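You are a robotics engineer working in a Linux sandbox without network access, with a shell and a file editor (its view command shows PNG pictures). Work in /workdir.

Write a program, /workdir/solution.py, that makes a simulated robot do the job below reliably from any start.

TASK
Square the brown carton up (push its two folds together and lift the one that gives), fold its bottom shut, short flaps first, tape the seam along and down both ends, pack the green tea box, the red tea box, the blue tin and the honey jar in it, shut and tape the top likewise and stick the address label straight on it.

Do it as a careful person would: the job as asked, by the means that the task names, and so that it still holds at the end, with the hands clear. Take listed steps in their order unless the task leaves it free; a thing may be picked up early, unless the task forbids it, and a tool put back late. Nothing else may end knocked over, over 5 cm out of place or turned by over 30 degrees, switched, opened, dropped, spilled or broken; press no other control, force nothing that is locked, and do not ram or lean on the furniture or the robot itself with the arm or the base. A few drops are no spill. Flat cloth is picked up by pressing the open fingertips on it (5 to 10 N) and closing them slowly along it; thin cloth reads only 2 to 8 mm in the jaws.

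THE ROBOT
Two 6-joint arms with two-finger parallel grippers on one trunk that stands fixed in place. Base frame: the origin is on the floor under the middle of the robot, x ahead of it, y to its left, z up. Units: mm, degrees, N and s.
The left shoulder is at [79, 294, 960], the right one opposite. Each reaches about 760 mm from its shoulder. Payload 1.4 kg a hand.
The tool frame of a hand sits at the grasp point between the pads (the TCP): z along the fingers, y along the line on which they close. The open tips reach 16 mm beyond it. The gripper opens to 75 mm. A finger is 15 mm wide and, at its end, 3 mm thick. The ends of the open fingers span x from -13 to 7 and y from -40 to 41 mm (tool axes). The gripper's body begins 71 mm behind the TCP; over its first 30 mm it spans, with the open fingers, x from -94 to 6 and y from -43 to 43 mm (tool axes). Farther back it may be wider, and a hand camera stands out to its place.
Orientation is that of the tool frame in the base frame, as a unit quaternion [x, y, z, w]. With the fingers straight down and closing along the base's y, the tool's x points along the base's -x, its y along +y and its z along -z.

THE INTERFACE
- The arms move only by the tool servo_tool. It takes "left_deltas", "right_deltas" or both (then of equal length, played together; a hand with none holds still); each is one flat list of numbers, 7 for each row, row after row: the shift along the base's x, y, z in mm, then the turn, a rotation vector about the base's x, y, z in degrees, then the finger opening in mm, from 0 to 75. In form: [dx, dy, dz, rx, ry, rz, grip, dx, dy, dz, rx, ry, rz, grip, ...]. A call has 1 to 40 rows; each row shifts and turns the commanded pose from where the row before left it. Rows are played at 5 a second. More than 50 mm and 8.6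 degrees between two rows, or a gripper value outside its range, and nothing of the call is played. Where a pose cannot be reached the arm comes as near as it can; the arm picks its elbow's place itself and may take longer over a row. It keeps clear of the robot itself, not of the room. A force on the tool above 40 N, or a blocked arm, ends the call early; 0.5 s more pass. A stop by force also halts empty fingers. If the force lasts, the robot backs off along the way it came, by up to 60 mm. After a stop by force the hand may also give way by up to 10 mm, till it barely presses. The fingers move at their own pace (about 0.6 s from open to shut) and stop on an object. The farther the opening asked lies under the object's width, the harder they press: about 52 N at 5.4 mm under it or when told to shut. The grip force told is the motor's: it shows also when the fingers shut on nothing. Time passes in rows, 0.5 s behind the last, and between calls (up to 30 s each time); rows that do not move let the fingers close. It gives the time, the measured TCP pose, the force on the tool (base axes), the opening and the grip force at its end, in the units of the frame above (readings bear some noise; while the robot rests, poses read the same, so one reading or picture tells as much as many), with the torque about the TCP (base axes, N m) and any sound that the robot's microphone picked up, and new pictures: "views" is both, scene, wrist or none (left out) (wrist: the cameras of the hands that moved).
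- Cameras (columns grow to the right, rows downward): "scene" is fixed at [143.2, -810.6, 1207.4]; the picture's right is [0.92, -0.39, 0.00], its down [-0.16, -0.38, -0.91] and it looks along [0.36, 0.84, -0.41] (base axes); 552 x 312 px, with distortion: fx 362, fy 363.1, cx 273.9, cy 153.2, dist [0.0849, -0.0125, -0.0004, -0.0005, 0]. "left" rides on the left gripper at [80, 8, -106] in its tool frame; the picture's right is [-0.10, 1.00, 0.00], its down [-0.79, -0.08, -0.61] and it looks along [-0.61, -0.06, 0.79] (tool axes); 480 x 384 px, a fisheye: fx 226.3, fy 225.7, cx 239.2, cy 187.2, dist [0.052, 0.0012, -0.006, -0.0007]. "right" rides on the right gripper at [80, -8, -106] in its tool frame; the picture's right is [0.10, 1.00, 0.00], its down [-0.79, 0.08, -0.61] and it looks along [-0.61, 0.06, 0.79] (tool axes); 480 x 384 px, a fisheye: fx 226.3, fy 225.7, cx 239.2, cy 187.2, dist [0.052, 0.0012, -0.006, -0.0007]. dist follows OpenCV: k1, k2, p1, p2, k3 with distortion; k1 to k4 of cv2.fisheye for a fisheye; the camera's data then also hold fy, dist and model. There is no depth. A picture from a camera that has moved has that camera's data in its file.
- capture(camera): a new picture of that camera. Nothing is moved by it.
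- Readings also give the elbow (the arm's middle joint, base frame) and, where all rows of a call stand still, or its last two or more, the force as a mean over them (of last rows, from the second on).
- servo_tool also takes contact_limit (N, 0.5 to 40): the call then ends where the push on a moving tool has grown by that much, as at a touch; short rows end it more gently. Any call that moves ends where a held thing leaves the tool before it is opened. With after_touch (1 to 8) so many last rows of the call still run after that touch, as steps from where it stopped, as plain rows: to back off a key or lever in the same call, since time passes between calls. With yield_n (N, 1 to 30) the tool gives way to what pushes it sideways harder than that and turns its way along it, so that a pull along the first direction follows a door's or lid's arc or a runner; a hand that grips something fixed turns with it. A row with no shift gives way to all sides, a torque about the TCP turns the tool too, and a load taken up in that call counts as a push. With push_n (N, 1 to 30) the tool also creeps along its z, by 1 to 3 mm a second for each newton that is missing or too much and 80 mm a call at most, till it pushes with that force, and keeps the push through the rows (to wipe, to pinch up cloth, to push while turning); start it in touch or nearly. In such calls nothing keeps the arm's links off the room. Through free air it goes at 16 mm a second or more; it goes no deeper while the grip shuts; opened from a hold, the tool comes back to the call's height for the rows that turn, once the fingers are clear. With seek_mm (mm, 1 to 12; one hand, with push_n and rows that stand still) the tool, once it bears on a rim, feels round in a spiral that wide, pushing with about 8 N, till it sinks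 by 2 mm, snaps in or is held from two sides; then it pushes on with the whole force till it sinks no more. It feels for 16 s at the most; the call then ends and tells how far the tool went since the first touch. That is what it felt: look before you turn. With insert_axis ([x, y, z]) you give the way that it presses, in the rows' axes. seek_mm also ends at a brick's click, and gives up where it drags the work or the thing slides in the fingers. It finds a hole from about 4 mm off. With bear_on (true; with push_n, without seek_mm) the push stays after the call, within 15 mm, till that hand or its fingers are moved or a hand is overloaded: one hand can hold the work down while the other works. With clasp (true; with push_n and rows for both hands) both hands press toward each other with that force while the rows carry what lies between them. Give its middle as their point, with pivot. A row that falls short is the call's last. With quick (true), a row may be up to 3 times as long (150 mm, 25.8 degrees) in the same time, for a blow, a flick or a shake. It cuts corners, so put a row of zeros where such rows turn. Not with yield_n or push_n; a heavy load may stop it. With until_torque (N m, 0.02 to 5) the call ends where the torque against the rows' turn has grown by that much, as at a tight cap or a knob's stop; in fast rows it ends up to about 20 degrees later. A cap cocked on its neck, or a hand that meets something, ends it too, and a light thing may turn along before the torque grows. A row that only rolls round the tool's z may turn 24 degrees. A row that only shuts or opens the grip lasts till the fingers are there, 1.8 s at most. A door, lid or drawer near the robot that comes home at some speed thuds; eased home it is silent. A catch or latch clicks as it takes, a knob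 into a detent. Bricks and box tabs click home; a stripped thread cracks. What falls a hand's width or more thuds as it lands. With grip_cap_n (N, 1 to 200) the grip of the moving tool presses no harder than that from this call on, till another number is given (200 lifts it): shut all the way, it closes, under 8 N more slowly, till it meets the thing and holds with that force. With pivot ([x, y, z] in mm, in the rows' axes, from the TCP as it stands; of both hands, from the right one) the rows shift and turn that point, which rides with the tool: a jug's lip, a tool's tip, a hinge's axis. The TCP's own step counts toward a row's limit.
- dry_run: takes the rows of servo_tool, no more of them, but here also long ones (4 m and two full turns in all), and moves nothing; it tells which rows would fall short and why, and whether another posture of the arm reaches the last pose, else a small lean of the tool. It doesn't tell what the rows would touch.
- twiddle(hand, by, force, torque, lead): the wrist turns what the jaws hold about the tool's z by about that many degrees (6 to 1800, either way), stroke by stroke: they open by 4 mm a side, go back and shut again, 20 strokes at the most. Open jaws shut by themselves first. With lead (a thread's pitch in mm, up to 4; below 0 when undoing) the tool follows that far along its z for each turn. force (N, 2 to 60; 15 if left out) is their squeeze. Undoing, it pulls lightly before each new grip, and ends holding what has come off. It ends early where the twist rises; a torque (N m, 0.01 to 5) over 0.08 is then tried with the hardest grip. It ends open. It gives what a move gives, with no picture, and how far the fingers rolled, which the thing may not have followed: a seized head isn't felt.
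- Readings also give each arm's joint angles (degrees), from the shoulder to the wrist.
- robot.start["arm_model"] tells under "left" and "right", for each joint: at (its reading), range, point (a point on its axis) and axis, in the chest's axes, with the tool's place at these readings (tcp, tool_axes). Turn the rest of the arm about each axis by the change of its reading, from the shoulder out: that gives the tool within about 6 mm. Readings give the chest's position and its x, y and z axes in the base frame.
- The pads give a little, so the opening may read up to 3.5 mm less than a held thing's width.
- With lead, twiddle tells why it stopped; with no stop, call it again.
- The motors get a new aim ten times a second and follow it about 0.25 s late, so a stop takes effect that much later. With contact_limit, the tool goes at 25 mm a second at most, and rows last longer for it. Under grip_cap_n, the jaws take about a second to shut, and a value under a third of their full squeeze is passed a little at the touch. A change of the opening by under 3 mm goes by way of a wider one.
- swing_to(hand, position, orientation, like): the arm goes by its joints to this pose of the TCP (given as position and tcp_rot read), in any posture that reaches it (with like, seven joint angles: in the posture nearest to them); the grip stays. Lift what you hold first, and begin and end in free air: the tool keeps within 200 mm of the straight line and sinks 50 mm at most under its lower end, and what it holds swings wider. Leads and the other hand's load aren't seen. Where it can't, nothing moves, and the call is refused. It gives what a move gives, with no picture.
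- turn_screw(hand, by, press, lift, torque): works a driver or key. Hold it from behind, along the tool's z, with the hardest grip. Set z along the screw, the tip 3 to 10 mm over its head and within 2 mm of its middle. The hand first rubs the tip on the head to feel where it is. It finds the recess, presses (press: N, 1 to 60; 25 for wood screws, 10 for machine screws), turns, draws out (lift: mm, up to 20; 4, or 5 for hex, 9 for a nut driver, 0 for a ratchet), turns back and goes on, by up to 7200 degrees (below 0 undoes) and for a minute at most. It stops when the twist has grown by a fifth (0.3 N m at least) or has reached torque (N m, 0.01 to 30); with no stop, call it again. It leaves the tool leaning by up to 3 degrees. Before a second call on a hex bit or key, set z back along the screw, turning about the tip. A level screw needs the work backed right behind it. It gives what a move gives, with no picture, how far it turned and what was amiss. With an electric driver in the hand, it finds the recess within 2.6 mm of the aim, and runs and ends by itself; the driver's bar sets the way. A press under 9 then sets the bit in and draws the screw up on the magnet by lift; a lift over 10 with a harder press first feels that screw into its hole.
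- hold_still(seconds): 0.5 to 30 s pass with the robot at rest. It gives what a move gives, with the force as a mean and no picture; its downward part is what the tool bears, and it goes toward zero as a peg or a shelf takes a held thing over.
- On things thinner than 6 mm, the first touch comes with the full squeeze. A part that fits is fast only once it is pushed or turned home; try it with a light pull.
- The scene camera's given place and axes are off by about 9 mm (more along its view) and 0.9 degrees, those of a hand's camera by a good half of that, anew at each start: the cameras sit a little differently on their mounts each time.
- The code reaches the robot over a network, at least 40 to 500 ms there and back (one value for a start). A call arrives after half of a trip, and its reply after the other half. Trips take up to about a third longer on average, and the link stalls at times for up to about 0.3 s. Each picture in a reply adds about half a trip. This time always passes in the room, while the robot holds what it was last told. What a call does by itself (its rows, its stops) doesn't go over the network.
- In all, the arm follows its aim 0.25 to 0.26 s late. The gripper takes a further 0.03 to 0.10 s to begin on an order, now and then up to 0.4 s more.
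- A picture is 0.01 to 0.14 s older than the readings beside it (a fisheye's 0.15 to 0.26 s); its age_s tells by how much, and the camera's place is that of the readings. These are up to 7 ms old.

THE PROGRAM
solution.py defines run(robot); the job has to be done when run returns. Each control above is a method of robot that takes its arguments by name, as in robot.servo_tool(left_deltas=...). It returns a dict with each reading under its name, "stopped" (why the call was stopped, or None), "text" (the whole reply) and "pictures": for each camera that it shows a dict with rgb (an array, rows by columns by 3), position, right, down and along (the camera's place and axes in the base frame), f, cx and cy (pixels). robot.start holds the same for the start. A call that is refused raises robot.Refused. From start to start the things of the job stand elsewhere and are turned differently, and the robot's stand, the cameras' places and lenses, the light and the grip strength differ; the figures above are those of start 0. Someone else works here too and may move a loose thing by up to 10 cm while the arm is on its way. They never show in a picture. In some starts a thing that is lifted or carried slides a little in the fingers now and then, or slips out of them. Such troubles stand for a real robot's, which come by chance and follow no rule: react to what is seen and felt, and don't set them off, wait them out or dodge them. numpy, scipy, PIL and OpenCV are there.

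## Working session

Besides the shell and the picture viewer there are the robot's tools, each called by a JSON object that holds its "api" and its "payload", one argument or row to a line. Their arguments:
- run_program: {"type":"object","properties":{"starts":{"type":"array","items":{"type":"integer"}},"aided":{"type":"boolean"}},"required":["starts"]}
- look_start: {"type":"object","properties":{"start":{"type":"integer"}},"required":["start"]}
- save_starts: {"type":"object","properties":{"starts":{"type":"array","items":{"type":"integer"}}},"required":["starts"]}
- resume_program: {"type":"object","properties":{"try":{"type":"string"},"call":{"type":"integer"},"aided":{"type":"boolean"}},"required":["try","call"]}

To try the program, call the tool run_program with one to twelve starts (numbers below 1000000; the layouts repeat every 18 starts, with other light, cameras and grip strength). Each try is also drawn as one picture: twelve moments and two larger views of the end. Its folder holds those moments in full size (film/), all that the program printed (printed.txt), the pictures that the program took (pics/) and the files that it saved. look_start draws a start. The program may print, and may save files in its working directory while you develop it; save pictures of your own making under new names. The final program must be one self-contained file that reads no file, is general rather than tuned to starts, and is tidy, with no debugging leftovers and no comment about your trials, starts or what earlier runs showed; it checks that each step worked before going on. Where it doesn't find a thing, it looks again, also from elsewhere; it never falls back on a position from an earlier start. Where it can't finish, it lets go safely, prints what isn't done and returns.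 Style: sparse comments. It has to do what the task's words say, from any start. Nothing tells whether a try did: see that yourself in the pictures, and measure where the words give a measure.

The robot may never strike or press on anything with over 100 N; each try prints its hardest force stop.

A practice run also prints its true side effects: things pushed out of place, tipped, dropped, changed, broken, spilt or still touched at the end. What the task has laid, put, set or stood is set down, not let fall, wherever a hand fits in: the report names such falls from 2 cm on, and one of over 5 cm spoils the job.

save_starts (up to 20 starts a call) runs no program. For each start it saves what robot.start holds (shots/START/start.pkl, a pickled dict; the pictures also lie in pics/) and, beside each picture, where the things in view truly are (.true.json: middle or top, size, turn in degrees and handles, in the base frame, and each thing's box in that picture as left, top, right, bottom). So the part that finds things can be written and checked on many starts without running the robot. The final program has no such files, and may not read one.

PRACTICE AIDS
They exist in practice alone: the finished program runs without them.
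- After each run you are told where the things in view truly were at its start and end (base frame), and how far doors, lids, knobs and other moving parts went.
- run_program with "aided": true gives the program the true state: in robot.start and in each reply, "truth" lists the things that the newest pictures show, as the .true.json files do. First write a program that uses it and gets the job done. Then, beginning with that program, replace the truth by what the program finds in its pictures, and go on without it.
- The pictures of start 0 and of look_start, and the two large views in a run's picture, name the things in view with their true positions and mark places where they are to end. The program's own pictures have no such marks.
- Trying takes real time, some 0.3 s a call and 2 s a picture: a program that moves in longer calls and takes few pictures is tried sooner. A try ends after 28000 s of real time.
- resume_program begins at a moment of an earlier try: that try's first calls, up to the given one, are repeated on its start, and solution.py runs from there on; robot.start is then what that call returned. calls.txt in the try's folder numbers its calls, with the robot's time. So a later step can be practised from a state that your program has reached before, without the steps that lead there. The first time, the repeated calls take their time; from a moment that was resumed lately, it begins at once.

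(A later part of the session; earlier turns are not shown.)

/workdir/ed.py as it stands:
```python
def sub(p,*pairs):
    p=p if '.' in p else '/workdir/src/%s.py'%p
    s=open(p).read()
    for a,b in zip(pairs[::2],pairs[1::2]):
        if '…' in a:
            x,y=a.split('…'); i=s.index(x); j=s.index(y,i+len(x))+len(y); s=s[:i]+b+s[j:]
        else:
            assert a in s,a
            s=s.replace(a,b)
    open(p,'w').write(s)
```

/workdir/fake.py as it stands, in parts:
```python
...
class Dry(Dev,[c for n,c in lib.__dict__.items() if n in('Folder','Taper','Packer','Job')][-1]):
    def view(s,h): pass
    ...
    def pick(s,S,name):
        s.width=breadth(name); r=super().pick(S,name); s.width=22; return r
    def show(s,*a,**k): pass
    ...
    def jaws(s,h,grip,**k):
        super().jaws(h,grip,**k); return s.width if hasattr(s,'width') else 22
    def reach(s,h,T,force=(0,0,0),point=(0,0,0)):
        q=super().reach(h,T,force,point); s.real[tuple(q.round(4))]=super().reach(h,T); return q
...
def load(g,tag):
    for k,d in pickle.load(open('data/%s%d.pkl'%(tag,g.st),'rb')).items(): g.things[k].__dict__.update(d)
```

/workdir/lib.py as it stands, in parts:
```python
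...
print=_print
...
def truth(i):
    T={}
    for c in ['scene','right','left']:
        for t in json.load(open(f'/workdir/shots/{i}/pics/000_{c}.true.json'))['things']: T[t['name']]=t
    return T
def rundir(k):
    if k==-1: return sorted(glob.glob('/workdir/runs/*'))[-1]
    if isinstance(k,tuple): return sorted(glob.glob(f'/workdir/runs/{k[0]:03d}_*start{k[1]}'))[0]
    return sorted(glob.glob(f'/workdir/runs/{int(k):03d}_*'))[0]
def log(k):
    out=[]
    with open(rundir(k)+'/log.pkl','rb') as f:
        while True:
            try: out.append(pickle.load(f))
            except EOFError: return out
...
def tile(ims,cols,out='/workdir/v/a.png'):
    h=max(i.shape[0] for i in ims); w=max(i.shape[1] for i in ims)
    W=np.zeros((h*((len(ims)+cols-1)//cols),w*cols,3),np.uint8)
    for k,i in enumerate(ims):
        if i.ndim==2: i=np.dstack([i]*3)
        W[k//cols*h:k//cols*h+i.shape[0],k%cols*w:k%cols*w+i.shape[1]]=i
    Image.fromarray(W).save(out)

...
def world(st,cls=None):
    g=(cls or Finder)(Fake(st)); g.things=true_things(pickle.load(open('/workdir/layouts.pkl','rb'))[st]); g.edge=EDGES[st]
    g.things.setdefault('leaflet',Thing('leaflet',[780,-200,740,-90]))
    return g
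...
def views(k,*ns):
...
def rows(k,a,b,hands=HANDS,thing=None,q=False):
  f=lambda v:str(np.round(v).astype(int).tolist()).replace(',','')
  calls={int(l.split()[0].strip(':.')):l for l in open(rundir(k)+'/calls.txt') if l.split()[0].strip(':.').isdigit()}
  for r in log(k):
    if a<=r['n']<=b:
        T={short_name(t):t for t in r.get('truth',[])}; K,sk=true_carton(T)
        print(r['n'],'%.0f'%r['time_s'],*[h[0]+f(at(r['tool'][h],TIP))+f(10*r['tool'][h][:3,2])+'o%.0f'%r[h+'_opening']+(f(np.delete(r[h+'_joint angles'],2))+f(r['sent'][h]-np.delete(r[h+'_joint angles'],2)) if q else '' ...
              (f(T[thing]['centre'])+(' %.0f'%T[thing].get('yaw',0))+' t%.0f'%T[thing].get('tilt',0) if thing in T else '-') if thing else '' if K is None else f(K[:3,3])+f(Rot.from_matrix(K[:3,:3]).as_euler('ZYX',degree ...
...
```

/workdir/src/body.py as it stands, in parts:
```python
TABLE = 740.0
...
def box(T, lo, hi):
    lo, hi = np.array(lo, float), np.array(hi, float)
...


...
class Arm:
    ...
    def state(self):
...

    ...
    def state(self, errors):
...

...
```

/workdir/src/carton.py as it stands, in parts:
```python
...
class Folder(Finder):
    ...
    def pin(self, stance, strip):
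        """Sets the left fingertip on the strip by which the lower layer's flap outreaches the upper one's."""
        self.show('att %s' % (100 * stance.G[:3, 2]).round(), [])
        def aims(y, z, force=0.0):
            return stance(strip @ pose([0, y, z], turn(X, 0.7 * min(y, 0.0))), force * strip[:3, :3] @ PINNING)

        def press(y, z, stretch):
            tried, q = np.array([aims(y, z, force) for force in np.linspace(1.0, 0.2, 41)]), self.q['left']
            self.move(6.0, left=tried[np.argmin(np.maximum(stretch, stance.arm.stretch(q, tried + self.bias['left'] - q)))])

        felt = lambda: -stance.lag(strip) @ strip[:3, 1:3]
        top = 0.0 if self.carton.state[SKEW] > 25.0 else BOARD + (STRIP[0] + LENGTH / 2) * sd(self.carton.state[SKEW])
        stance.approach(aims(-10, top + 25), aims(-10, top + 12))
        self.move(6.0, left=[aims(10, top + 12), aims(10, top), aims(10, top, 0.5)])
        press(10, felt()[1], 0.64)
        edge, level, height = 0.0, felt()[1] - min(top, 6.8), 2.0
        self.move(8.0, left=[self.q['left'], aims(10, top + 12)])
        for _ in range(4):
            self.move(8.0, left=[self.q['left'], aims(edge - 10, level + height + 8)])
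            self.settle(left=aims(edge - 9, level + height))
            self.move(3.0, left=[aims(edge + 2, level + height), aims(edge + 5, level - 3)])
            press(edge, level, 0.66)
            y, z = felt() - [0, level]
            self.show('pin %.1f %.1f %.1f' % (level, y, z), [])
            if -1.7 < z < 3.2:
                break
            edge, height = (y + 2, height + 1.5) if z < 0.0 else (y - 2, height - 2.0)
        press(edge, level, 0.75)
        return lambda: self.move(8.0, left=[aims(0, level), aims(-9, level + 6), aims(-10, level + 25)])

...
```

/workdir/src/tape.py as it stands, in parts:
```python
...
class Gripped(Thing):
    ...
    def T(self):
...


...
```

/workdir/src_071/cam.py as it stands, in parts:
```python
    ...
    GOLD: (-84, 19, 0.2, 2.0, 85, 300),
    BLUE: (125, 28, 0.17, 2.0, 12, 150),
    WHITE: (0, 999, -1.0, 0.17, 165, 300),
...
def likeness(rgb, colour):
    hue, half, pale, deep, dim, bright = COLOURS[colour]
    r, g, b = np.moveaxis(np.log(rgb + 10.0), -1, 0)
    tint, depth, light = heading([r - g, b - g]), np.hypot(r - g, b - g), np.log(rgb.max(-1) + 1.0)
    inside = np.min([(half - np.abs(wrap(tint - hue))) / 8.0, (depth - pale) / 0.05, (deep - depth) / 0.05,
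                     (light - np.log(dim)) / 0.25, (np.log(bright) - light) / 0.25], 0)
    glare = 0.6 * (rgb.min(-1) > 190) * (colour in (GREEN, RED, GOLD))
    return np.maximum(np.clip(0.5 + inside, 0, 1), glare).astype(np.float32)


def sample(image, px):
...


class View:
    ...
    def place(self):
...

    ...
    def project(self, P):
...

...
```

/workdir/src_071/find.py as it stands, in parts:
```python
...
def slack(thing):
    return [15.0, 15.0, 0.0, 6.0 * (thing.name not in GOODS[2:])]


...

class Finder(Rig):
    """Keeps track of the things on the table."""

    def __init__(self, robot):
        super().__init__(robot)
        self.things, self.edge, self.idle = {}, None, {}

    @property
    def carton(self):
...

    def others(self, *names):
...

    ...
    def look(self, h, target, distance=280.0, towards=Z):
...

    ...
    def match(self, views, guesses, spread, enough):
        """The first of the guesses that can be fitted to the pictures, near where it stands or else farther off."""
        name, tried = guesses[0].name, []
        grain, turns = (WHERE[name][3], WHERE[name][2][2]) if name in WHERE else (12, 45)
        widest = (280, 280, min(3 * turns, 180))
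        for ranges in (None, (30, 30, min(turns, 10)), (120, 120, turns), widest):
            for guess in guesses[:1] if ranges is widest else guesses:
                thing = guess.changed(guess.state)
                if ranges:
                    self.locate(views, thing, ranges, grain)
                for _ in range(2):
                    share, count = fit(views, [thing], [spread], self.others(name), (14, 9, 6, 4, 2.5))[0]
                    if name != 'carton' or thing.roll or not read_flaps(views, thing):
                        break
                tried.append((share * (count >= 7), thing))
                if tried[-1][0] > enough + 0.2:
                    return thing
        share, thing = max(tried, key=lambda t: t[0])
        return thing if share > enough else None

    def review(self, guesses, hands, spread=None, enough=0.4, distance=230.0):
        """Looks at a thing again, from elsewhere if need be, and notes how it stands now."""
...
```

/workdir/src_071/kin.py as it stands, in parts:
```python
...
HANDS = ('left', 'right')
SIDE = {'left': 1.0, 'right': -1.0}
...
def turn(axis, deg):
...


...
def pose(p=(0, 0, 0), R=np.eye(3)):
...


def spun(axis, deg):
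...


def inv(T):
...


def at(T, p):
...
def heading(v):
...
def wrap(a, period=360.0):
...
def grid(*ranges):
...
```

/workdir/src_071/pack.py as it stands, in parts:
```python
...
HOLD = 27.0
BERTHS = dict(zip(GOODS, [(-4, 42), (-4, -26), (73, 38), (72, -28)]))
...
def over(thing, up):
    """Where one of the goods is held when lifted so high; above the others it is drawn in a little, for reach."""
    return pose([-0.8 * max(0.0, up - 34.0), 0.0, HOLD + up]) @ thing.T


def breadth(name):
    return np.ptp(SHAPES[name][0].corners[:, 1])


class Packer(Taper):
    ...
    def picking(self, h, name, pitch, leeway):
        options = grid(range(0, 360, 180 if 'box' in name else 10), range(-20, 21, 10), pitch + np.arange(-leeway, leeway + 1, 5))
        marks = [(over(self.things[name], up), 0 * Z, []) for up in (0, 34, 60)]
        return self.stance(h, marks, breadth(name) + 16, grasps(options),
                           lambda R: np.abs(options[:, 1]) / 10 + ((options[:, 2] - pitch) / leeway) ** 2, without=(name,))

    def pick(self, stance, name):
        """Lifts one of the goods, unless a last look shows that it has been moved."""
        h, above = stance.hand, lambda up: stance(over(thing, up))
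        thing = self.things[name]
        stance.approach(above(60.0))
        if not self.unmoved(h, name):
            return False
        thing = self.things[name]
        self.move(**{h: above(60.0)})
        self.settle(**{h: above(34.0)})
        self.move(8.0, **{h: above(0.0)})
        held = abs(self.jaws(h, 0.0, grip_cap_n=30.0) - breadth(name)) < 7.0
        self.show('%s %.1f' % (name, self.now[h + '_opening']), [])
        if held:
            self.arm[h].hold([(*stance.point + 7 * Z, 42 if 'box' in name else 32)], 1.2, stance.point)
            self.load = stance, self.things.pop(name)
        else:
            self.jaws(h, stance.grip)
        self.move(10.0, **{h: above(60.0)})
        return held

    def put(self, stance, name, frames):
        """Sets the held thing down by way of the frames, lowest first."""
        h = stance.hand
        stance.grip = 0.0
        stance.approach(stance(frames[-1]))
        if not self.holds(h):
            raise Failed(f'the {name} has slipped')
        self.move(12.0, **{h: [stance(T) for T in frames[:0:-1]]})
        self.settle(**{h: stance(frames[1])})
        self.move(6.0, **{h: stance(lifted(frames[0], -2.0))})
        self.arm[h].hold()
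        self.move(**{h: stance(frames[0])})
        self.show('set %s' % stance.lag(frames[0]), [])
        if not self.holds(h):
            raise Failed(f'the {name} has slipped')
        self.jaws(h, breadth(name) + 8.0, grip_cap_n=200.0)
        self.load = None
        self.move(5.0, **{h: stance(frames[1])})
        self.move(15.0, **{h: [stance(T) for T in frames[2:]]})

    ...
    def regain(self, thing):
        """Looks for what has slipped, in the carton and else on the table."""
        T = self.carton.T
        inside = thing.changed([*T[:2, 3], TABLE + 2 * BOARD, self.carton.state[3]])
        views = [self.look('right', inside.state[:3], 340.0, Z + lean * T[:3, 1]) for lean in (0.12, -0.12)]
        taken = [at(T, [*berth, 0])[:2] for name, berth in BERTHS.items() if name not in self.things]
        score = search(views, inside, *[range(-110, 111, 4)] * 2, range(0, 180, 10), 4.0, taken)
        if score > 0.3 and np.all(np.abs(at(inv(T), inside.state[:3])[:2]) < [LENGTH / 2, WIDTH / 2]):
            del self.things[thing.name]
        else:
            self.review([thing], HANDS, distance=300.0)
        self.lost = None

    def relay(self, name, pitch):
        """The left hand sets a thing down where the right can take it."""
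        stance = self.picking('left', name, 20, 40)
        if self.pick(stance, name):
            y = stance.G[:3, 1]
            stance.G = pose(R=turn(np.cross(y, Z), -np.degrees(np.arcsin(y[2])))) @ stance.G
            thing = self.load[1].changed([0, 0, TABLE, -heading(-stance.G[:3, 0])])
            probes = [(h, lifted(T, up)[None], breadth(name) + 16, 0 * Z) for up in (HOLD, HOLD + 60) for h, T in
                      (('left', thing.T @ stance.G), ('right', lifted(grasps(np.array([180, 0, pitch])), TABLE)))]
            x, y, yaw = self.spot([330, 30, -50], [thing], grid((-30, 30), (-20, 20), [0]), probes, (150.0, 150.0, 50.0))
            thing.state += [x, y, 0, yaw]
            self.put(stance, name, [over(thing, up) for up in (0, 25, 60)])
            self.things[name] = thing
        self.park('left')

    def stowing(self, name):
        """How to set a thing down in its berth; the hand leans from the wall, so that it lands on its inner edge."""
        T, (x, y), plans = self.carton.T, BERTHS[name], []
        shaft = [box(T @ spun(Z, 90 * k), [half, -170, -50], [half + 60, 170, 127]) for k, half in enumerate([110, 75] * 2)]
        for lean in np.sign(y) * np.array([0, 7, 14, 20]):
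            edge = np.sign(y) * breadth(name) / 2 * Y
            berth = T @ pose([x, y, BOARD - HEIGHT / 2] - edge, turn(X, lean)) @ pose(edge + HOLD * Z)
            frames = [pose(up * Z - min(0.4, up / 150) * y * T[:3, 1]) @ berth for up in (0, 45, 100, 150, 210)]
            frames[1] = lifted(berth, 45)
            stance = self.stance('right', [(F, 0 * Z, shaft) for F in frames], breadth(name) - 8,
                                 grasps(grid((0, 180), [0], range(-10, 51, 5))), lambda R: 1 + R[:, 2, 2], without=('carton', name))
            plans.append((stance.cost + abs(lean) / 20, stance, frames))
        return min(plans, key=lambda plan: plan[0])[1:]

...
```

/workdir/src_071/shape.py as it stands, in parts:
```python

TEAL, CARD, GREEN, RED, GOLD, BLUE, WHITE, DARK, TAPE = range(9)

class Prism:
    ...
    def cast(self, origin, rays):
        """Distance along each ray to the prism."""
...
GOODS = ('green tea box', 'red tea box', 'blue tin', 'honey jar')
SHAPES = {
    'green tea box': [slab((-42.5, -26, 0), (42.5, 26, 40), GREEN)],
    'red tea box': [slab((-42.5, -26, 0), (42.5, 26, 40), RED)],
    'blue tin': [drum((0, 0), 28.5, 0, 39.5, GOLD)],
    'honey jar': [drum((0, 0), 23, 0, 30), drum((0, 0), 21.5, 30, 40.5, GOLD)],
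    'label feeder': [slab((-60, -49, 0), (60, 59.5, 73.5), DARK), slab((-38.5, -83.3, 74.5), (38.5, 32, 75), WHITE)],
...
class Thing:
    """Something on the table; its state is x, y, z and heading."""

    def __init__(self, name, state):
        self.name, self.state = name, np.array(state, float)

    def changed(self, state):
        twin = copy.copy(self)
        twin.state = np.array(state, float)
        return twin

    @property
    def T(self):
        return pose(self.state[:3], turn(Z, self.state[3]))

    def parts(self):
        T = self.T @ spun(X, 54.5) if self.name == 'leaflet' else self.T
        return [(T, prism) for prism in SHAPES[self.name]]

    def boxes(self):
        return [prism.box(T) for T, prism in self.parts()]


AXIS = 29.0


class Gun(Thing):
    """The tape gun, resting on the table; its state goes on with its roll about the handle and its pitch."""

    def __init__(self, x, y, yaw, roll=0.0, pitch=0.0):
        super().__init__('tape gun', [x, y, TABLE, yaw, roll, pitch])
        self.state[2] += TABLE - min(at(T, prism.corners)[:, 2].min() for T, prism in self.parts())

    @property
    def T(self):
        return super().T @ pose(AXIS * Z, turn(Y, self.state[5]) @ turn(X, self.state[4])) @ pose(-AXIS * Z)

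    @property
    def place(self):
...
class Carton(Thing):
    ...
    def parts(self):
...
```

```bash
cd /workdir && sed -i 's/press(edge, level, 0.75)/press(edge, level, 0.73)/' src/carton.py && sed -n 61,261p src/cam.py
```

```text
        return self.raw * self.arm.gain

    def project(self, P):
        p = at(inv(self.T), P)
        r = np.hypot(p[..., 0], p[..., 1]) + 1e-9
        a = np.minimum(np.arctan2(r, p[..., 2]), 1.6)
        return p[..., :2] * (a * np.polyval(self.k, a * a) / r)[..., None] * self.f + self.c

    def colours(self, P):
        """Those of the points that are in clear sight."""
        px = self.project(P)
        return sample(self.rgb, px)[sample(self.clear, px) > 0.9] + 1.0

    def rays(self, px):
        d = (px - self.c) / self.f
        a = bent = np.linalg.norm(d, axis=-1, keepdims=True) + 1e-9
        for _ in range(6):
            a = bent / np.polyval(self.k, a * a)
        return np.concatenate([d / bent * np.sin(a), np.cos(a)], -1) @ self.T[:3, :3].T

    def rims(self, parts, others, inset):
        """Unhidden points on the rims of the faces turned to the camera, with the directions out of and along
        the rim, their parts and colours, and whether the same colour lies behind them."""
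        eye, found = self.T[:3, 3], [np.zeros((0, 11))]
        for k, (T, prism) in enumerate(parts):
            facing = unit(at(inv(T), eye) - prism.corners.mean(0))[2]
            if prism.colour is not None and abs(facing) > 0.2:
                P = at(T, prism.rim + Z * (prism.high if facing > 0 else prism.low))
                out = prism.out @ T[:3, :3].T
                found.append(np.column_stack([P, out, np.cross(T[:3, 2], out), np.full((len(P), 2), (k, prism.colour))]))
        P, out, along, tags = np.split(np.vstack(found), [3, 6, 9], 1)
        part, colour = tags.T.astype(int)
        rays = P + np.array([0.0, -inset, inset])[:, None, None] * out - eye
        far = np.linalg.norm(rays, axis=-1)
        depth = np.array([prism.cast(at(inv(T), eye), rays / far[..., None] @ T[:3, :3]) for T, prism in [*parts, *others]])
        met = np.array([prism.colour for _, prism in [*parts, *others]])[depth.argmin(0)]
        behind, own = depth.min(0) - far, depth.argmin(0) == part
        alike = np.isfinite(behind[2]) & (met[2] == colour) & ~own[2]
        keep = (behind[0] > -1.5) & own[1] & (behind[2] > np.where(alike, 8.0, -12.0))
        return [a[keep] for a in (P, out, along, part, colour, alike)]

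    def edges(self, parts, others, reach):
        """For rim points of the parts, the edge that the picture shows within reach pixels."""
        rims = self.rims(parts, others, 3.0)
        shown = sample(self.clear, self.project(rims[0])) > 0.9 if len(rims[0]) else []
        P, out, along, part, colour, alike = [a[shown] for a in rims]
        px = self.project(P)
        normal = (self.project(P + along) - px)[:, ::-1] * [1, -1]
        normal *= np.sign(((self.project(P + out) - px) * normal).sum(1))[:, None] / (np.hypot(*normal.T)[:, None] + 1e-9)
        if not len(P):
            return P, px, normal, part, np.zeros(0, bool)
        s = np.arange(-reach - 4.0, reach + 4.1, 0.5)
        rgb = sample(self.rgb, px[:, None] + s[:, None] * normal[:, None])
        slope = gaussian_filter1d(rgb, 1.6, axis=1, order=1)
        slope = np.linalg.norm(slope - 0.6 * slope.mean(-1, keepdims=True), axis=-1)
        like = np.zeros(slope.shape)
        for c in np.unique(colour):
            like[colour == c] = gaussian_filter1d(likeness(rgb[colour == c], c), 2.0, axis=1)
        score = np.sqrt(slope) * np.roll(like, 5, 1) * (1.0 - np.where(alike, 0.2, 0.8)[:, None] * np.roll(like, -6, 1))
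        score *= (slope >= np.roll(slope, 1, 1)) & (slope > np.roll(slope, -1, 1)) & (np.abs(s) <= reach)
        i, k = np.arange(len(P)), (score * (1.0 - 0.5 * (s / reach) ** 2)).argmax(1).clip(1, len(s) - 2)
        a, b, c = slope[i, k - 1], slope[i, k], slope[i, k + 1]
        off = s[k] + 0.25 * np.clip((a - c) / (a - 2 * b + c - 1e-6), -1, 1)
        return P, px + off[:, None] * normal, normal, part, (score[i, k] > 0.6) & (b > 1.8)


def motions(frames, count, step=0.05):
    """How frames move in the base frame with each of count numbers."""
    back = inv(frames(np.zeros(count)))
    return np.array([(frames(step * e) @ back - np.eye(4))[..., :3, :] / step for e in np.eye(count)])


def fit(views, things, spreads, others=(), reaches=(12, 7, 4, 2.5), arms=()):
    """Lays the things' edges on those in the pictures, trimming the named arms too.

    Returns for each thing the share and the number of its rim points in sight that then lie on an edge.
    """
    owners = [*things, *arms]
    spreads = [np.array(s, float) for s in spreads] + [DOUBT] * len(arms)
    free = [np.flatnonzero(s) for s in spreads]
    ends = np.cumsum([0] + [len(f) for f in free])
    means = [t.state.copy() for t in things] + [USUAL] * len(arms)
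    x = np.concatenate([((o.state - m)[f] / s[f]) for o, m, s, f in zip(owners, means, spreads, free)])
    hiding = [part for thing in others for part in thing.parts()]

    def nudged(n, d=0.0):
        state = means[n].copy()
        state[free[n]] += (x[ends[n]:ends[n + 1]] + d) * spreads[n][free[n]]
        owners[n].state = state
        return owners[n]

    for reach in reaches:
        moves = [motions(lambda d: np.array([T for T, _ in nudged(n, d).parts()]), len(free[n]), 0.01) for n in range(len(things))]
        lists = [nudged(n).parts() for n in range(len(things))]
        first = np.cumsum([0] + [len(parts) for parts in lists])
        rows, misses, whose, good = [], [], [], []
        for view in views:
            P, found, normal, part, ok = view.edges(sum(lists, []), hiding, reach)
            px = view.project(P)
            slope = ((view.project(P + np.eye(3)[:, None]) - px) * normal).sum(-1).T
            P = np.column_stack([P, np.ones(len(P))])
            J, owner = np.zeros((len(P), len(x))), np.searchsorted(first, part, 'right') - 1
            for n, move in enumerate(moves):
                m = owner == n
                J[m, ends[n]:ends[n + 1]] = np.einsum('pa,jpab,pb->pj', slope[m], move[:, part[m] - first[n]], P[m])
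            if view.arm in arms:
                n = owners.index(view.arm)
                move = motions(lambda d: nudged(n, d) and view.place(), len(free[n]), 0.01)
                J[:, ends[n]:ends[n + 1]] = -np.einsum('pa,jab,pb->pj', slope, move, P)
                nudged(n)
            rows.append(J), misses.append(((px - found) * normal).sum(1)), whose.append(owner), good.append(ok)
        J, miss, whose, good = map(np.concatenate, (rows, misses, whose, good))
        step = np.zeros(len(x))
        for scale in np.geomspace(reach, 0.25 * reach, 6):
            weight = good / (1.0 + ((miss + J @ step) / scale) ** 2) / (1.0 + 0.25 * reach) ** 2
            step = -np.linalg.solve((J.T * weight) @ J + np.eye(len(x)), (J.T * weight) @ miss + x)
        x += step
        for n in range(len(owners)):
            nudged(n)
        for view in views:
            view.T = view.place()
    close = good & (np.abs(miss + J @ step) < 1.6)
    return [(close[whose == n].sum() / ((whose == n).sum() + 3.0), close[whose == n].sum()) for n in range(len(things))]


def read_flaps(views, carton):
    """Resets the flaps whose fluted edges show elsewhere than thought, and tells whether there were any."""
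    angles, before = np.arange(-20.0, 80.0, 0.75), carton.state.copy()
    for k in range(4):
        xs = np.arange(-1.0, 1.0, 0.01) * ((WIDTH, LENGTH)[k % 2] / 2 - 6)
        P, ripple = np.array([at(carton.T @ carton.hinge(k, a), grid(xs, [0], [FLAP])) for a in angles]), 0.0
        for view in views:
            px = view.project(P)
            grey = np.log(sample(view.raw, px).sum(-1) + 30.0)
            wave = np.clip(grey - gaussian_filter1d(grey, 4.0), -0.1, 0.1) * sample(view.clear, px) * np.exp(2j * np.pi * xs / FLUTE)
            ripple += gaussian_filter1d(np.abs(gaussian_filter1d(wave, 20 / (xs[1] - xs[0]), mode='constant')).mean(1), 1.5)
        if ripple.max() > max(0.025, 1.5 * ripple[np.abs(angles - np.clip(before[5 + k], -20, 80)) < 5.0].max()):
            carton.state[5 + k] = angles[ripple.argmax()]
    return np.any(carton.state != before)


def search(views, thing, xs, ys, turns, inset, taken):
    """Shifts and turns the thing to where its colours best fill its outline, and tells how well they do."""
    shifts = grid(xs, ys, [0.0], turns)
    centre, parts = thing.state[:3], thing.parts()
    total, count = np.zeros(len(shifts)), np.zeros(len(shifts))
    for view in views:
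        P, out, _, _, colour, alike = view.rims(parts, (), inset)
        P, out, colour = [a[~alike][::1 + (~alike).sum() // 50] for a in (P, out, colour)]
        for c in np.unique(colour):
            probes = np.vstack([P[colour == c] + s * inset * out[colour == c] for s in (-1, 1)]) - centre
            image = np.dstack([cv2.GaussianBlur(likeness(view.rgb, c), (0, 0), 1.5), view.clear])
            seen = np.concatenate([sample(image, view.project(probes @ turn(Z, -s[:, 3]) + (centre + s[:, :3])[:, None]))
                                   for s in np.array_split(shifts, 1 + len(shifts) // 4000)])
            inner, outer = np.split(seen, 2, 1)
            weight = inner[..., 1] * outer[..., 1] / len(P)
            total += (weight * inner[..., 0] * (1.0 - 0.8 * outer[..., 0])).sum(1)
            count += weight.sum(1)
    score = total / (count + 0.25 + 0.05 * len(views))
    for spot in taken:
        score *= np.linalg.norm(centre[:2] + shifts[:, :2] - spot, axis=1) > 40.0
    thing.state = thing.state + np.pad(shifts[score.argmax()], (0, len(thing.state) - 4))
    return score.max()


def coverage(views, centre, colours):
    """A measure of how well a thing near the centre covers the places that show the colours, and no others."""
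    layers = []
    for view in views:
        px = view.project(centre + grid(range(-200, 201, 9), range(-200, 201, 9), [0]) @ axes(centre - view.T[:3, 3], X).T)
        px = px[sample(view.clear, px) > 0.9]
        if len(px):
            layers.append((view.T[:3, 3], view.rays(px), [likeness(sample(view.rgb, px), c) for c in colours]))

    def measure(thing):
        both, either, parts = 0.0, 10.0, thing.parts()
        for eye, rays, like in layers:
            depth = np.array([prism.cast(at(inv(T), eye), rays @ T[:3, :3]) for T, prism in parts])
            met = np.array([[prism.colour == c for _, prism in parts] for c in colours])[:, depth.argmin(0)] & np.isfinite(depth.min(0))
            both, either = both + np.minimum(met, like).sum(1), either + np.maximum(met, like).sum(1)
        return np.prod(both / either) ** (1 / len(colours))

    return measure


def carve(views, centre, cores, attitudes):
    """For each attitude, the spot above the table where the cores (points by colour) best show their colours, and how well."""
    count, size = np.array([125, 125, 56]), 8.0
    cells = grid(*map(range, count))
    P = np.r_[centre[:2], TABLE] + size * (cells - [62, 62, 18])
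    like, seen = 0.0, 0.5
    for view in views:
        image = np.dstack([*[likeness(view.rgb, c) * view.clear for c in cores], view.clear])
        shown = sample(image, view.project(P.reshape(count[0], -1, 3))).reshape(len(P), -1).T
        like, seen = like + shown[:-1], seen + shown[-1]
    like, stride = like / seen * (P[:, 2] > TABLE), np.array([count[1] * count[2], count[2], 1])
    spots = np.argsort(like.sum(0) * (np.abs(cells - [62, 62, 25]) <= [42, 42, 5]).all(1))[-1500:]
    for R in attitudes:
        score = np.prod([layer[spots[:, None] + np.rint(core @ R.T / size).astype(int) @ stride].mean(1)
                         for layer, core in zip(like, cores.values())], 0)
        yield score.max(), P[spots[score.argmax()]]
```

```bash
cd /workdir && cat > t.py <<'E'
from lib import *
k=(72,98)
V=[v for v in views(k) if 554<v.n<582]
print([(v.n,v.arm.hand[0]) for v in V], V[-1].truth['blue tin'], V[-1].things['blue tin'].state)
ims=[]
for v in V:
    c=at(v.gauge,V[-1].truth['blue tin']['centre']); p=v.project(c[None])[0].astype(int)
    if 20<p[0]<460 and 20<p[1]<300:
        im=cv2.copyMakeBorder(np.clip(v.rgb,0,255).astype(np.uint8),60,60,60,60,0)[p[1]+10:p[1]+110,p[0]+10:p[0]+110]; ims.append(cv2.resize(im,(200,200),interpolation=cv2.INTER_CUBIC))
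tile(ims[:10],5)
rows(k,550,553,hands=['right'],thing='blue tin')
rows((72,92),255,262,hands=['left'],thing='green tea box')
E
python3 t.py
```

```text
[(563, 'r'), (565, 'l'), (567, 'r'), (569, 'r'), (571, 'l'), (573, 'r'), (575, 'l'), (577, 'r'), (579, 'l'), (581, 'r')] {'name': 'blue tin', 'centre': [555.0, 64.0, 769.0], 'size': [58.0, 58.0, 40.0], 'yaw': 150.0, 'tilt': 88, 'foot_top_z': [738.0, 799.0], 'inhand': array([-45.1,  13.1, 237.7]), 'held': False, 'n': 581} [593.4  26.2 740.    0. ]
550 1326 r[609 54 758][7 1 -7]o56 [591 54 760] 122 t0
551 1329 r[593 55 823][7 1 -7]o56 [574 55 824] 122 t1
552 1331 r[588 -37 956][7 0 -7]o21 [555 64 769] 150 t88
553 1332 r[587 -34 954][7 0 -7]o0 [555 64 769] 150 t88
255 723 l[398 -14 1044][0 -7 -7]o75 [265 30 760] 63 t0
256 728 l[398 -14 1044][0 -7 -7]o75 [265 30 760] 63 t0
257 730 l[398 -14 1044][0 -7 -7]o75 [265 30 760] 63 t0
258 732 l[398 -14 1044][0 -7 -7]o75 [265 30 760] 63 t0
259 734 l[398 -14 1044][0 -7 -7]o75 [265 30 760] 63 t0
260 744 l[329 -60 853][4 -8 -4]o70 [211 42 760] 59 t0
261 745 l[334 -67 854][4 -8 -4]o70 [211 42 760] 59 t0
262 746 l[336 -69 855][5 -8 -4]o70 [211 42 760] 59 t0
```

View /workdir/v/a.png

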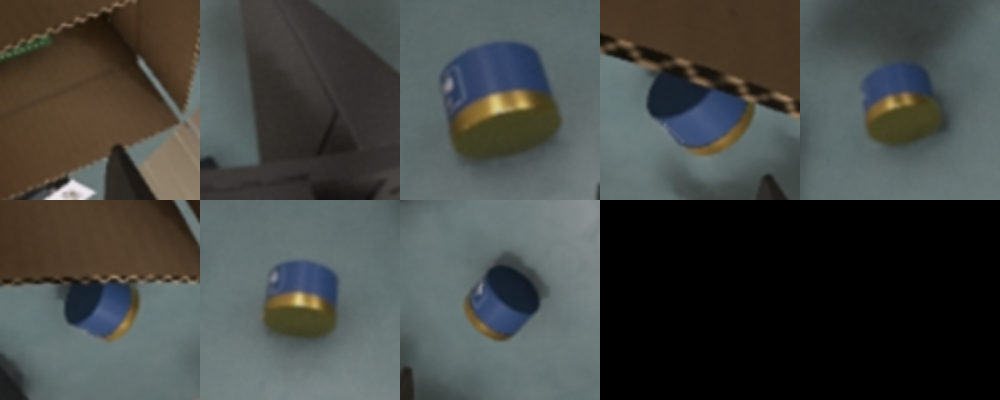

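```bash
cd /workdir && cat > t.py <<'E'
from lib import *
ims=[];ims2=[]
for st in (98,92,96,103,105):
    V=[v for v in views((72,st)) if v.arm.hand=='left' and 10<v.n<24]; w=views((72,st),*range(40,120))[0]; 
    v=V[3]; v.arm=w.arm if w.arm.hand=='left' else [u for u in views((72,st),*range(40,120)) if u.arm.hand=='left'][0].arm; v.T=v.place()
    c=np.mean([w.things[n].state[:3] for n in GOODS],0); p=v.project(c[None])[0].astype(int)
    rgb=cv2.copyMakeBorder(v.rgb,100,100,100,100,0)[p[1]+30:p[1]+170,p[0]:p[0]+200]
    r,g,b=np.moveaxis(np.log(rgb+10),-1,0); d=np.hypot(r-g,b-g)
    ims.append(np.clip(rgb,0,255).astype(np.uint8)); ims2.append((np.dstack([d>.2,d>.27,d>.35])*255).astype(np.uint8))
tile(ims+ims2,5)
E
python3 t.py
```

```text
(no output)
```

View /workdir/v/a.png

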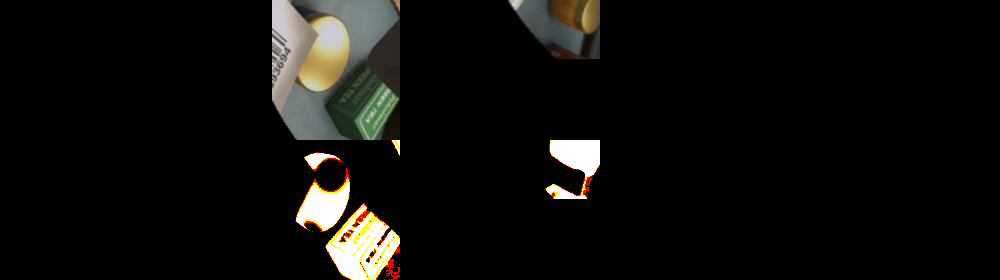

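```bash
cd /workdir && cat > t.py <<'E'
from lib import *
ims=[];ims2=[]
for st in (98,92,96,103,105):
    w=[u for u in views((72,st),*range(40,120)) if u.arm.hand=='left'][0]; c=np.mean([w.things[n].state[:3] for n in GOODS],0)
    V=[v for v in views((72,st),*range(1,12)) if v.arm.hand=='left']
    for v in V: v.arm=w.arm; v.T=v.place()
    v=min(V,key=lambda v:np.linalg.norm(v.project(c[None])[0]-[240,120])); p=v.project(c[None])[0].astype(int)
    rgb=cv2.copyMakeBorder(v.rgb,100,100,100,100,0)[p[1]+10:p[1]+190,p[0]:p[0]+200]
    r,g,b=np.moveaxis(np.log(rgb+10),-1,0); d=np.hypot(r-g,b-g)
    ims.append(np.clip(rgb,0,255).astype(np.uint8)); ims2.append((np.dstack([d>.2,d>.27,d>.35])*255).astype(np.uint8))
tile(ims+ims2,5)
E
python3 t.py
```

```text
(no output)
```

View /workdir/v/a.png

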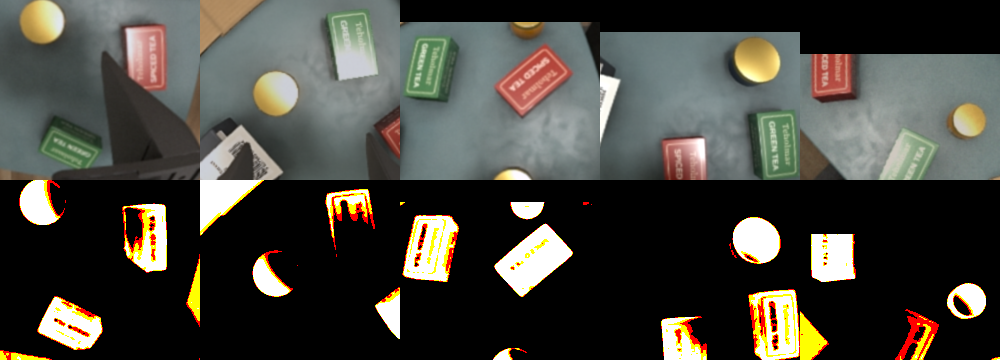

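```bash
cd /workdir && cat > t.py <<'E'
from ed import sub
sub('shape',"GOLD, BLUE, WHITE","GOLD, VIVID, WHITE",
'''    """Something on the table; its state is x, y, z and heading."""
''','''    """Something on the table; its state is x, y, z and heading."""

    lie, fallen = np.eye(4), False
''',
"""        T = self.T @ spun(X, 54.5) if self.name == 'leaflet' else self.T
""","""        T = self.T @ (spun(X, 54.5) if self.name == 'leaflet' else self.lie)
""",
"""        return [prism.box(T) for T, prism in self.parts()]
""",'''        return [prism.box(T) for T, prism in self.parts()]

    @property
    def breadth(self):
        return np.ptp(np.concatenate([at(self.lie, prism.corners)[:, 1] for prism in SHAPES[self.name]]))

    @property
    def round(self):
        return self.name in GOODS[2:] and self.lie[2, 2] > 0.5

    def toppled(self, state):
        """One of the goods upright, on its side and on its end."""
        x, y, _ = SHAPES[self.name][0].corners.max(0)
        for lie in (np.eye(4), pose([0, 20, y], turn(X, 90)), pose([0, 20, x], turn(Y, 90) @ turn(X, 90))):
            twin = self.changed(state)
            twin.lie = lie
            yield twin
''')
sub('cam',"    BLUE: (125, 28, 0.17, 2.0, 12, 150),","    VIVID: (0, 999, 0.21, 9.0, 1, 300),","(GREEN, RED, GOLD))","(GREEN, RED, GOLD, VIVID))")
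sub('find',"6.0 * (thing.name not in GOODS[2:])]","6.0 * (not thing.round)]",
"class Finder(Rig):",'''def find_fallen(views, guess, others, edge):
    """How well one of the goods shows by its outline on the bare table, and how it lies; one view only trims the guess."""
    def covered(view, things, points):
        eye = view.T[:3, 3]
        return np.isfinite([prism.cast(at(inv(T), eye), (points - eye) @ T[:3, :3]) for t in things for T, prism in t.parts()]).any(0)

    def fitted(thing):
        def overlap(tried):
            met = bare[:, near] * [covered(view, [tried], P[near]) for view in views]
            return np.minimum(met, vivid[:, near]).sum() / (np.maximum(met, vivid[:, near]).sum() + 30.0)

        near = np.linalg.norm(P - thing.state[:3], axis=-1) < 100.0
        steps = grid((0, -1, 1), (0, -1, 1), [0], [0] if thing.round else (0, -1.5, 1.5))
        for size in (10, 7, 5, 3, 2, 1):
            thing = max(map(thing.changed, thing.state + size * steps), key=overlap)
        return overlap(thing), thing

    P = (guess.state[:3] + grid(range(-300, 301, 4), range(-300, 301, 4), [22])).reshape(151, 151, 3)
    bare = np.array([cv2.erode(sample(v.clear, v.project(P)) * ~covered(v, others, P) * (P[..., 0] > edge), None) for v in views])
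    vivid = bare * [likeness(sample(v.rgb, v.project(P)), VIVID) for v in views]
    if len(views) == 1:
        return fitted(guess)
    share = vivid.sum(0) / (bare.sum(0) + 0.5)
    x, y, _ = P.reshape(-1, 3)[(cv2.blur(share, (10, 10)) - 1.5 * cv2.blur(share, (36, 36))).argmax()]
    return max((fitted(t) for yaw in range(0, 180, 45) for t in guess.toppled([x, y, TABLE, yaw])), key=lambda f: f[0])


class Finder(Rig):''',
"""        name, tried = guesses[0].name, []
""","""        name, tried = guesses[0].name, []
        if guesses[0].fallen:
            score, thing = find_fallen(views, guesses[0], self.others(name), self.edge)
            self.show('fallen %.2f %s %s' % (score, thing.state.round(), thing.lie[2, 3]), [])
            return thing if score > 0.45 else None
""")
sub('pack',"""above the others it is drawn in a little, for reach.\"\"\"
    return pose([-0.8 * max(0.0, up - 34.0), 0.0, HOLD + up]) @ thing.T


def breadth(name):
    return np.ptp(SHAPES[name][0].corners[:, 1])
""","""above the others it is drawn toward easy reach.\"\"\"
    return pose([np.clip((330.0 - thing.state[0]) / 120.0, -0.8, 0.8) * max(0.0, up - 34.0), 0.0, HOLD + up]) @ thing.T
""",
"""        options = grid(range(0, 360, 180 if 'box' in name else 10),""","""        thing = self.things[name]
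        options = grid(range(0, 360, 10 if thing.round else 180),""",
"(over(self.things[name], up), 0 * Z, [])","(over(thing, up), 0 * Z, [])",
"marks, breadth(name) + 16,","marks, thing.breadth + 16,",
"30.0) - breadth(name))","30.0) - thing.breadth)",
"self.jaws(h, breadth(name) + 8.0,","self.jaws(h, self.load[1].breadth + 8.0,",
"[None], breadth(name) + 16,","[None], thing.breadth + 16,",
"T, (x, y), plans = self.carton.T, BERTHS[name], []","T, (x, y), breadth, plans = self.carton.T, BERTHS[name], self.things[name].breadth, []",
"np.sign(y) * breadth(name) / 2","np.sign(y) * breadth / 2","frames], breadth(name) - 8,","frames], breadth - 8,",
"""            self.review([thing], HANDS, distance=300.0)
""","""            thing.fallen = True
            thing = self.review([thing], HANDS, distance=300.0)
            self.review([thing], [HANDS[int(thing.state[1] < self.carton.state[1])]])
""")
E
python3 t.py; grep -n "breadth(" src/*.py; sed -i 's/s.width=breadth(name)/s.width=s.things[name].breadth/' fake.py
cat > t.py <<'E'
from lib import *
import time
k=(72,98)
V={v.n:v for v in views(k,*range(556,582))}
for ns in ((563,565),(567,569),(571,573),(575,577),(579,581),(567,571)):
    v=V[ns[0]]; th=v.things; t0=time.time(); tr=V[581].truth['blue tin']
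    s,t=find_fallen([V[n] for n in ns],th['blue tin'],[x for n,x in th.items() if n!='blue tin'],360)
    print(ns,'%.2f'%s,t.state,t.lie[2,3],at(v.gauge,tr['centre']),'%.1fs'%(time.time()-t0))
rg=np.random.default_rng(0)
for st in (98,92,96,103,105,99):
    w=[u for u in views((72,st),*range(40,120)) if u.arm.hand=='left'][0]; th=views((72,st),*range(39,120))[0].things
    e=pickle.load(open(glob.glob(rundir((72,st))+'/state*_s1.pkl')[0],'rb'))['self']; th['carton'].state=e['things']['carton']['state']
    V=[v for v in views((72,st),*range(1,12)) if v.arm.hand=='left']
    for v in V: v.arm=w.arm; v.T=v.place()
    o=[]
    for n in GOODS:
        c=th[n].state[:3]; U=sorted(V,key=lambda v:np.linalg.norm(v.project(c[None])[0]-[240,110]))[:2]
        s,t=find_fallen(U,th[n].changed(th[n].state+[*rg.uniform(-90,90,2),0,50]),[x for m,x in th.items() if m!=n],e['edge'])
        o.append('%.2f %.0f %.0f L%.0f'%(s,np.linalg.norm((t.state-th[n].state)[:2]),wrap(t.state[3]-th[n].state[3],180)*('box' in n),t.lie[2,3]))
    print(st,' | '.join(o))
E
python3 t.py
```

```text
src/shape.py:83:    def breadth(self):
(563, 565) 0.32 [451.4 304.2 740.   30. ] 28.939658438743734 [565.   62.9 769. ] 1.9s
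(567, 569) 0.03 [ 699.4 -290.8  740.     0. ] 0.0 [565.   62.9 769. ] 1.4s
(571, 573) 0.82 [565.4  63.2 740.    9. ] 28.939658438743734 [565.   62.9 769. ] 2.4s
(575, 577) 0.84 [566.4  63.2 740.   15. ] 28.5 [565.   62.9 769. ] 2.2s
(579, 581) 0.79 [565.4  63.2 740.   12. ] 28.939658438743734 [565.   62.9 769. ] 2.1s
(567, 571) 0.79 [567.4  63.2 740.    9. ] 28.5 [565.   62.9 769. ] 2.2s
98 0.44 204 -87 L0 | 0.77 1 0 L0 | 0.73 4 -0 L0 | 0.82 1 -0 L0
92 0.84 348 25 L0 | 0.78 2 -2 L26 | 0.62 3 -0 L0 | 0.80 3 -0 L0
96 0.91 1 1 L0 | 0.62 302 -27 L0 | 0.77 0 0 L0 | 0.60 2 0 L0
103 0.90 1 -0 L0 | 0.89 2 1 L0 | 0.76 2 -0 L29 | 0.79 2 0 L0
105 0.78 1 0 L0 | 0.86 1 -2 L0 | 0.75 3 -0 L29 | 0.70 1 0 L0
99 0.90 1 -1 L0 | 0.82 1 -0 L0 | 0.55 2 0 L0 | 0.77 2 0 L0
```

```bash
cd /workdir && cat > t.py <<'E'
from lib import *
rg=np.random.default_rng(0); ims=[]
for st in (98,92,96):
    w=[u for u in views((72,st),*range(40,120)) if u.arm.hand=='left'][0]; th=views((72,st),*range(39,120))[0].things
    e=pickle.load(open(glob.glob(rundir((72,st))+'/state*_s1.pkl')[0],'rb'))['self']; th['carton'].state=e['things']['carton']['state']
    V=[v for v in views((72,st),*range(1,12)) if v.arm.hand=='left']
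    for v in V: v.arm=w.arm; v.T=v.place()
    for n in GOODS:
        c=th[n].state[:3]; U=sorted(V,key=lambda v:np.linalg.norm(v.project(c[None])[0]-[240,110]))[:2]
        s,t=find_fallen(U,th[n].changed(th[n].state+[*rg.uniform(-90,90,2),0,50]),[x for m,x in th.items() if m!=n],e['edge'])
        if np.linalg.norm((t.state-th[n].state)[:2])>50:
            print(st,n,t.state,th[n].state)
            for v in U:
                im=np.clip(v.rgb,0,255).astype(np.uint8)
                for x,col in ((t,(255,0,255)),(th[n],(0,255,0))): cv2.circle(im,tuple(int(a) for a in v.project((x.state[:3]+22*Z)[None])[0]),14,col,2)
                ims.append(cv2.resize(im[:300],(320,200)))
tile(ims[::2]+ims[1::2],3)
E
python3 t.py
```

```text
98 green tea box [404.3 377.2 740.   72. ] [551.6 235.6 740.  -21.3]
92 green tea box [193.4 371.2 740.   88.5] [265.5  30.9 740.   63. ]
96 red tea box [341.7 452.1 740.  177. ] [290.7 154.  740.   24.2]
```

View /workdir/v/a.png

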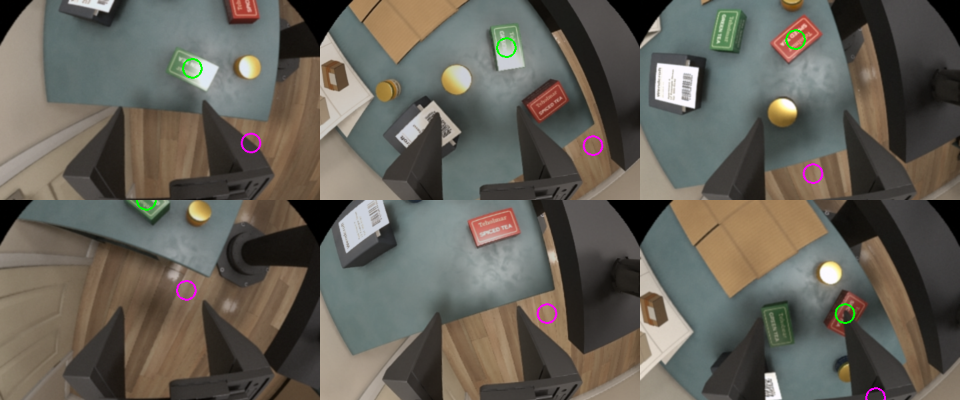

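```bash
cd /workdir && cat > t.py <<'E'
from ed import sub
sub('find',"""    vivid = bare * [likeness(sample(v.rgb, v.project(P)), VIVID) for v in views]
""","""    rgb = np.array([sample(v.rgb, v.project(P)) for v in views])
    vivid = bare * likeness(rgb, dict(zip(GOODS, (GREEN, RED))).get(guess.name, VIVID)) * (1.0 - 0.7 * likeness(rgb, CARD))
""","""    share = vivid.sum(0) / (bare.sum(0) + 0.5)
    x, y, _ = P.reshape(-1, 3)[(cv2.blur(share, (10, 10)) - 1.5 * cv2.blur(share, (36, 36))).argmax()]
""","""    share = lambda like, size: cv2.blur(like.sum(0) / (bare.sum(0) + 0.5), (size, size))
    x, y, _ = P.reshape(-1, 3)[((share(vivid, 10) - share(vivid, 36)) * share(bare * likeness(rgb, TEAL), 36)).argmax()]
""")
sub('pack',"""            self.review([thing], [HANDS[int(thing.state[1] < self.carton.state[1])]])
""","""            h = 'left' if thing.state[1] > T[1, 3] else 'right'
            views = [self.look(h, thing.state[:3], 230.0, [x, SIDE[h] * y, 1.0]) for x, y in ((0, -0.2), (-0.9, 0.2), (0.1, 0.9))]
            upright = self.match(views, [Thing(thing.name, thing.state)], slack(thing), 0.6)
            self.things[thing.name] = upright or self.match(views, [thing], None, 0.45) or thing
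""")
sub('find',"return thing if score > 0.45 else None","return thing if score > enough else None")
E
python3 t.py; cat > t.py <<'E'
from lib import *
import time
k=(72,98)
V={v.n:v for v in views(k,*range(556,582))}
for ns in ((563,565),(567,569),(571,573),(575,577),(579,581)):
    v=V[ns[0]]; th=v.things; t0=time.time(); tr=V[581].truth['blue tin']
    s,t=find_fallen([V[n] for n in ns],th['blue tin'],[x for n,x in th.items() if n!='blue tin'],360)
    print(ns,'%.2f'%s,t.state,t.lie[2,3].round())
rg=np.random.default_rng(0)
for st in (98,92,96,103,105,99,93,94,100):
    w=[u for u in views((72,st),*range(40,120)) if u.arm.hand=='left'][0]; th=views((72,st),*range(39,120))[0].things
    e=pickle.load(open(glob.glob(rundir((72,st))+'/state*_s1.pkl')[0],'rb'))['self']; th['carton'].state=e['things']['carton']['state']
    V=[v for v in views((72,st),*range(1,12)) if v.arm.hand=='left']
    for v in V: v.arm=w.arm; v.T=v.place()
    o=[]
    for n in GOODS:
        c=th[n].state[:3]; U=sorted(V,key=lambda v:np.linalg.norm(v.project(c[None])[0]-[240,110]))[:2]
        s,t=find_fallen(U,th[n].changed(th[n].state+[*rg.uniform(-90,90,2),0,50]),[x for m,x in th.items() if m!=n],e['edge'])
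        o.append('%.2f %.0f %.0f L%.0f'%(s,np.linalg.norm((t.state-th[n].state)[:2]),wrap(t.state[3]-th[n].state[3],180)*('box' in n),t.lie[2,3]))
    print(st,' | '.join(o))
g=world(2,Job); g.things={'green tea box':g.things['green tea box']}
for y in (40,200):
  for x in (195,205,215,225,240,260):
    o=[]
    for yaw in range(0,180,15):
        g.things['green tea box'].state=np.array([x,y,740.,yaw]); o.append('%4.0f'%min(99,min(g.picking(h,'green tea box',20,40).cost for h in ['left'])))
    print(x,y,*o)
E
python3 t.py
```

```text
(563, 565) 0.25 [458.4 298.2 740.   21. ] 29.0
(567, 569) 0.03 [ 684.4 -277.8  740.     0. ] 0.0
(571, 573) 0.80 [565.4  63.2 740.    7.5] 28.0
(575, 577) 0.82 [566.4  63.2 740.   15. ] 28.0
(579, 581) 0.76 [564.4  63.2 740.    1.5] 29.0
98 0.75 3 0 L0 | 0.84 0 0 L0 | 0.70 4 -0 L0 | 0.74 1 -0 L0
92 0.69 2 -0 L0 | 0.85 2 -2 L26 | 0.61 3 -0 L0 | 0.73 3 -0 L0
96 0.90 1 2 L0 | 0.87 1 1 L0 | 0.75 0 0 L0 | 0.53 3 -0 L0
103 0.91 0 -0 L0 | 0.88 2 1 L0 | 0.76 1 -0 L0 | 0.73 2 0 L0
105 0.81 1 2 L0 | 0.89 1 -2 L0 | 0.72 3 -0 L28 | 0.60 1 0 L0
99 0.89 2 -2 L0 | 0.87 1 -0 L0 | 0.55 2 0 L0 | 0.72 2 0 L0
93 0.76 2 -1 L0 | 0.91 1 1 L0 | 0.75 2 0 L0 | 0.66 1 0 L0
94 0.88 0 1 L0 | 0.84 2 -0 L0 | 0.79 1 -0 L0 | 0.66 1 0 L0
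100 0.90 1 -0 L0 | 0.90 1 1 L0 | 0.82 2 -0 L0 | 0.61 3 0 L0
195 40    1    1    4   35   94   99   99   99   70   35    4    1
205 40    1    1    1    2    6   11   13   11    5    3    1    1
215 40    1    1    1    1    2    2    2    2    2    1    1    1
225 40    1    1    1    1    1    1    1    1    1    1    1    1
240 40    1    1    1    0    0    0    0    0    0    0    1    1
260 40    0    0    0    0    0    0    0    0    0    0    0    0
195 200    1    1    4   35   94   99   99   99   70   35    4    1
205 200    1    1    1    2    5   11   12   11    5    2    1    1
215 200    1    1    1    1    2    2    2    2    2    1    1    1
225 200    1    1    1    1    1    1    1    1    1    1    1    1
240 200    1    1    1    0    0    0    0    0    0    0    1    1
260 200    0    0    0    0    0    0    0    0    0    0    0    0
```

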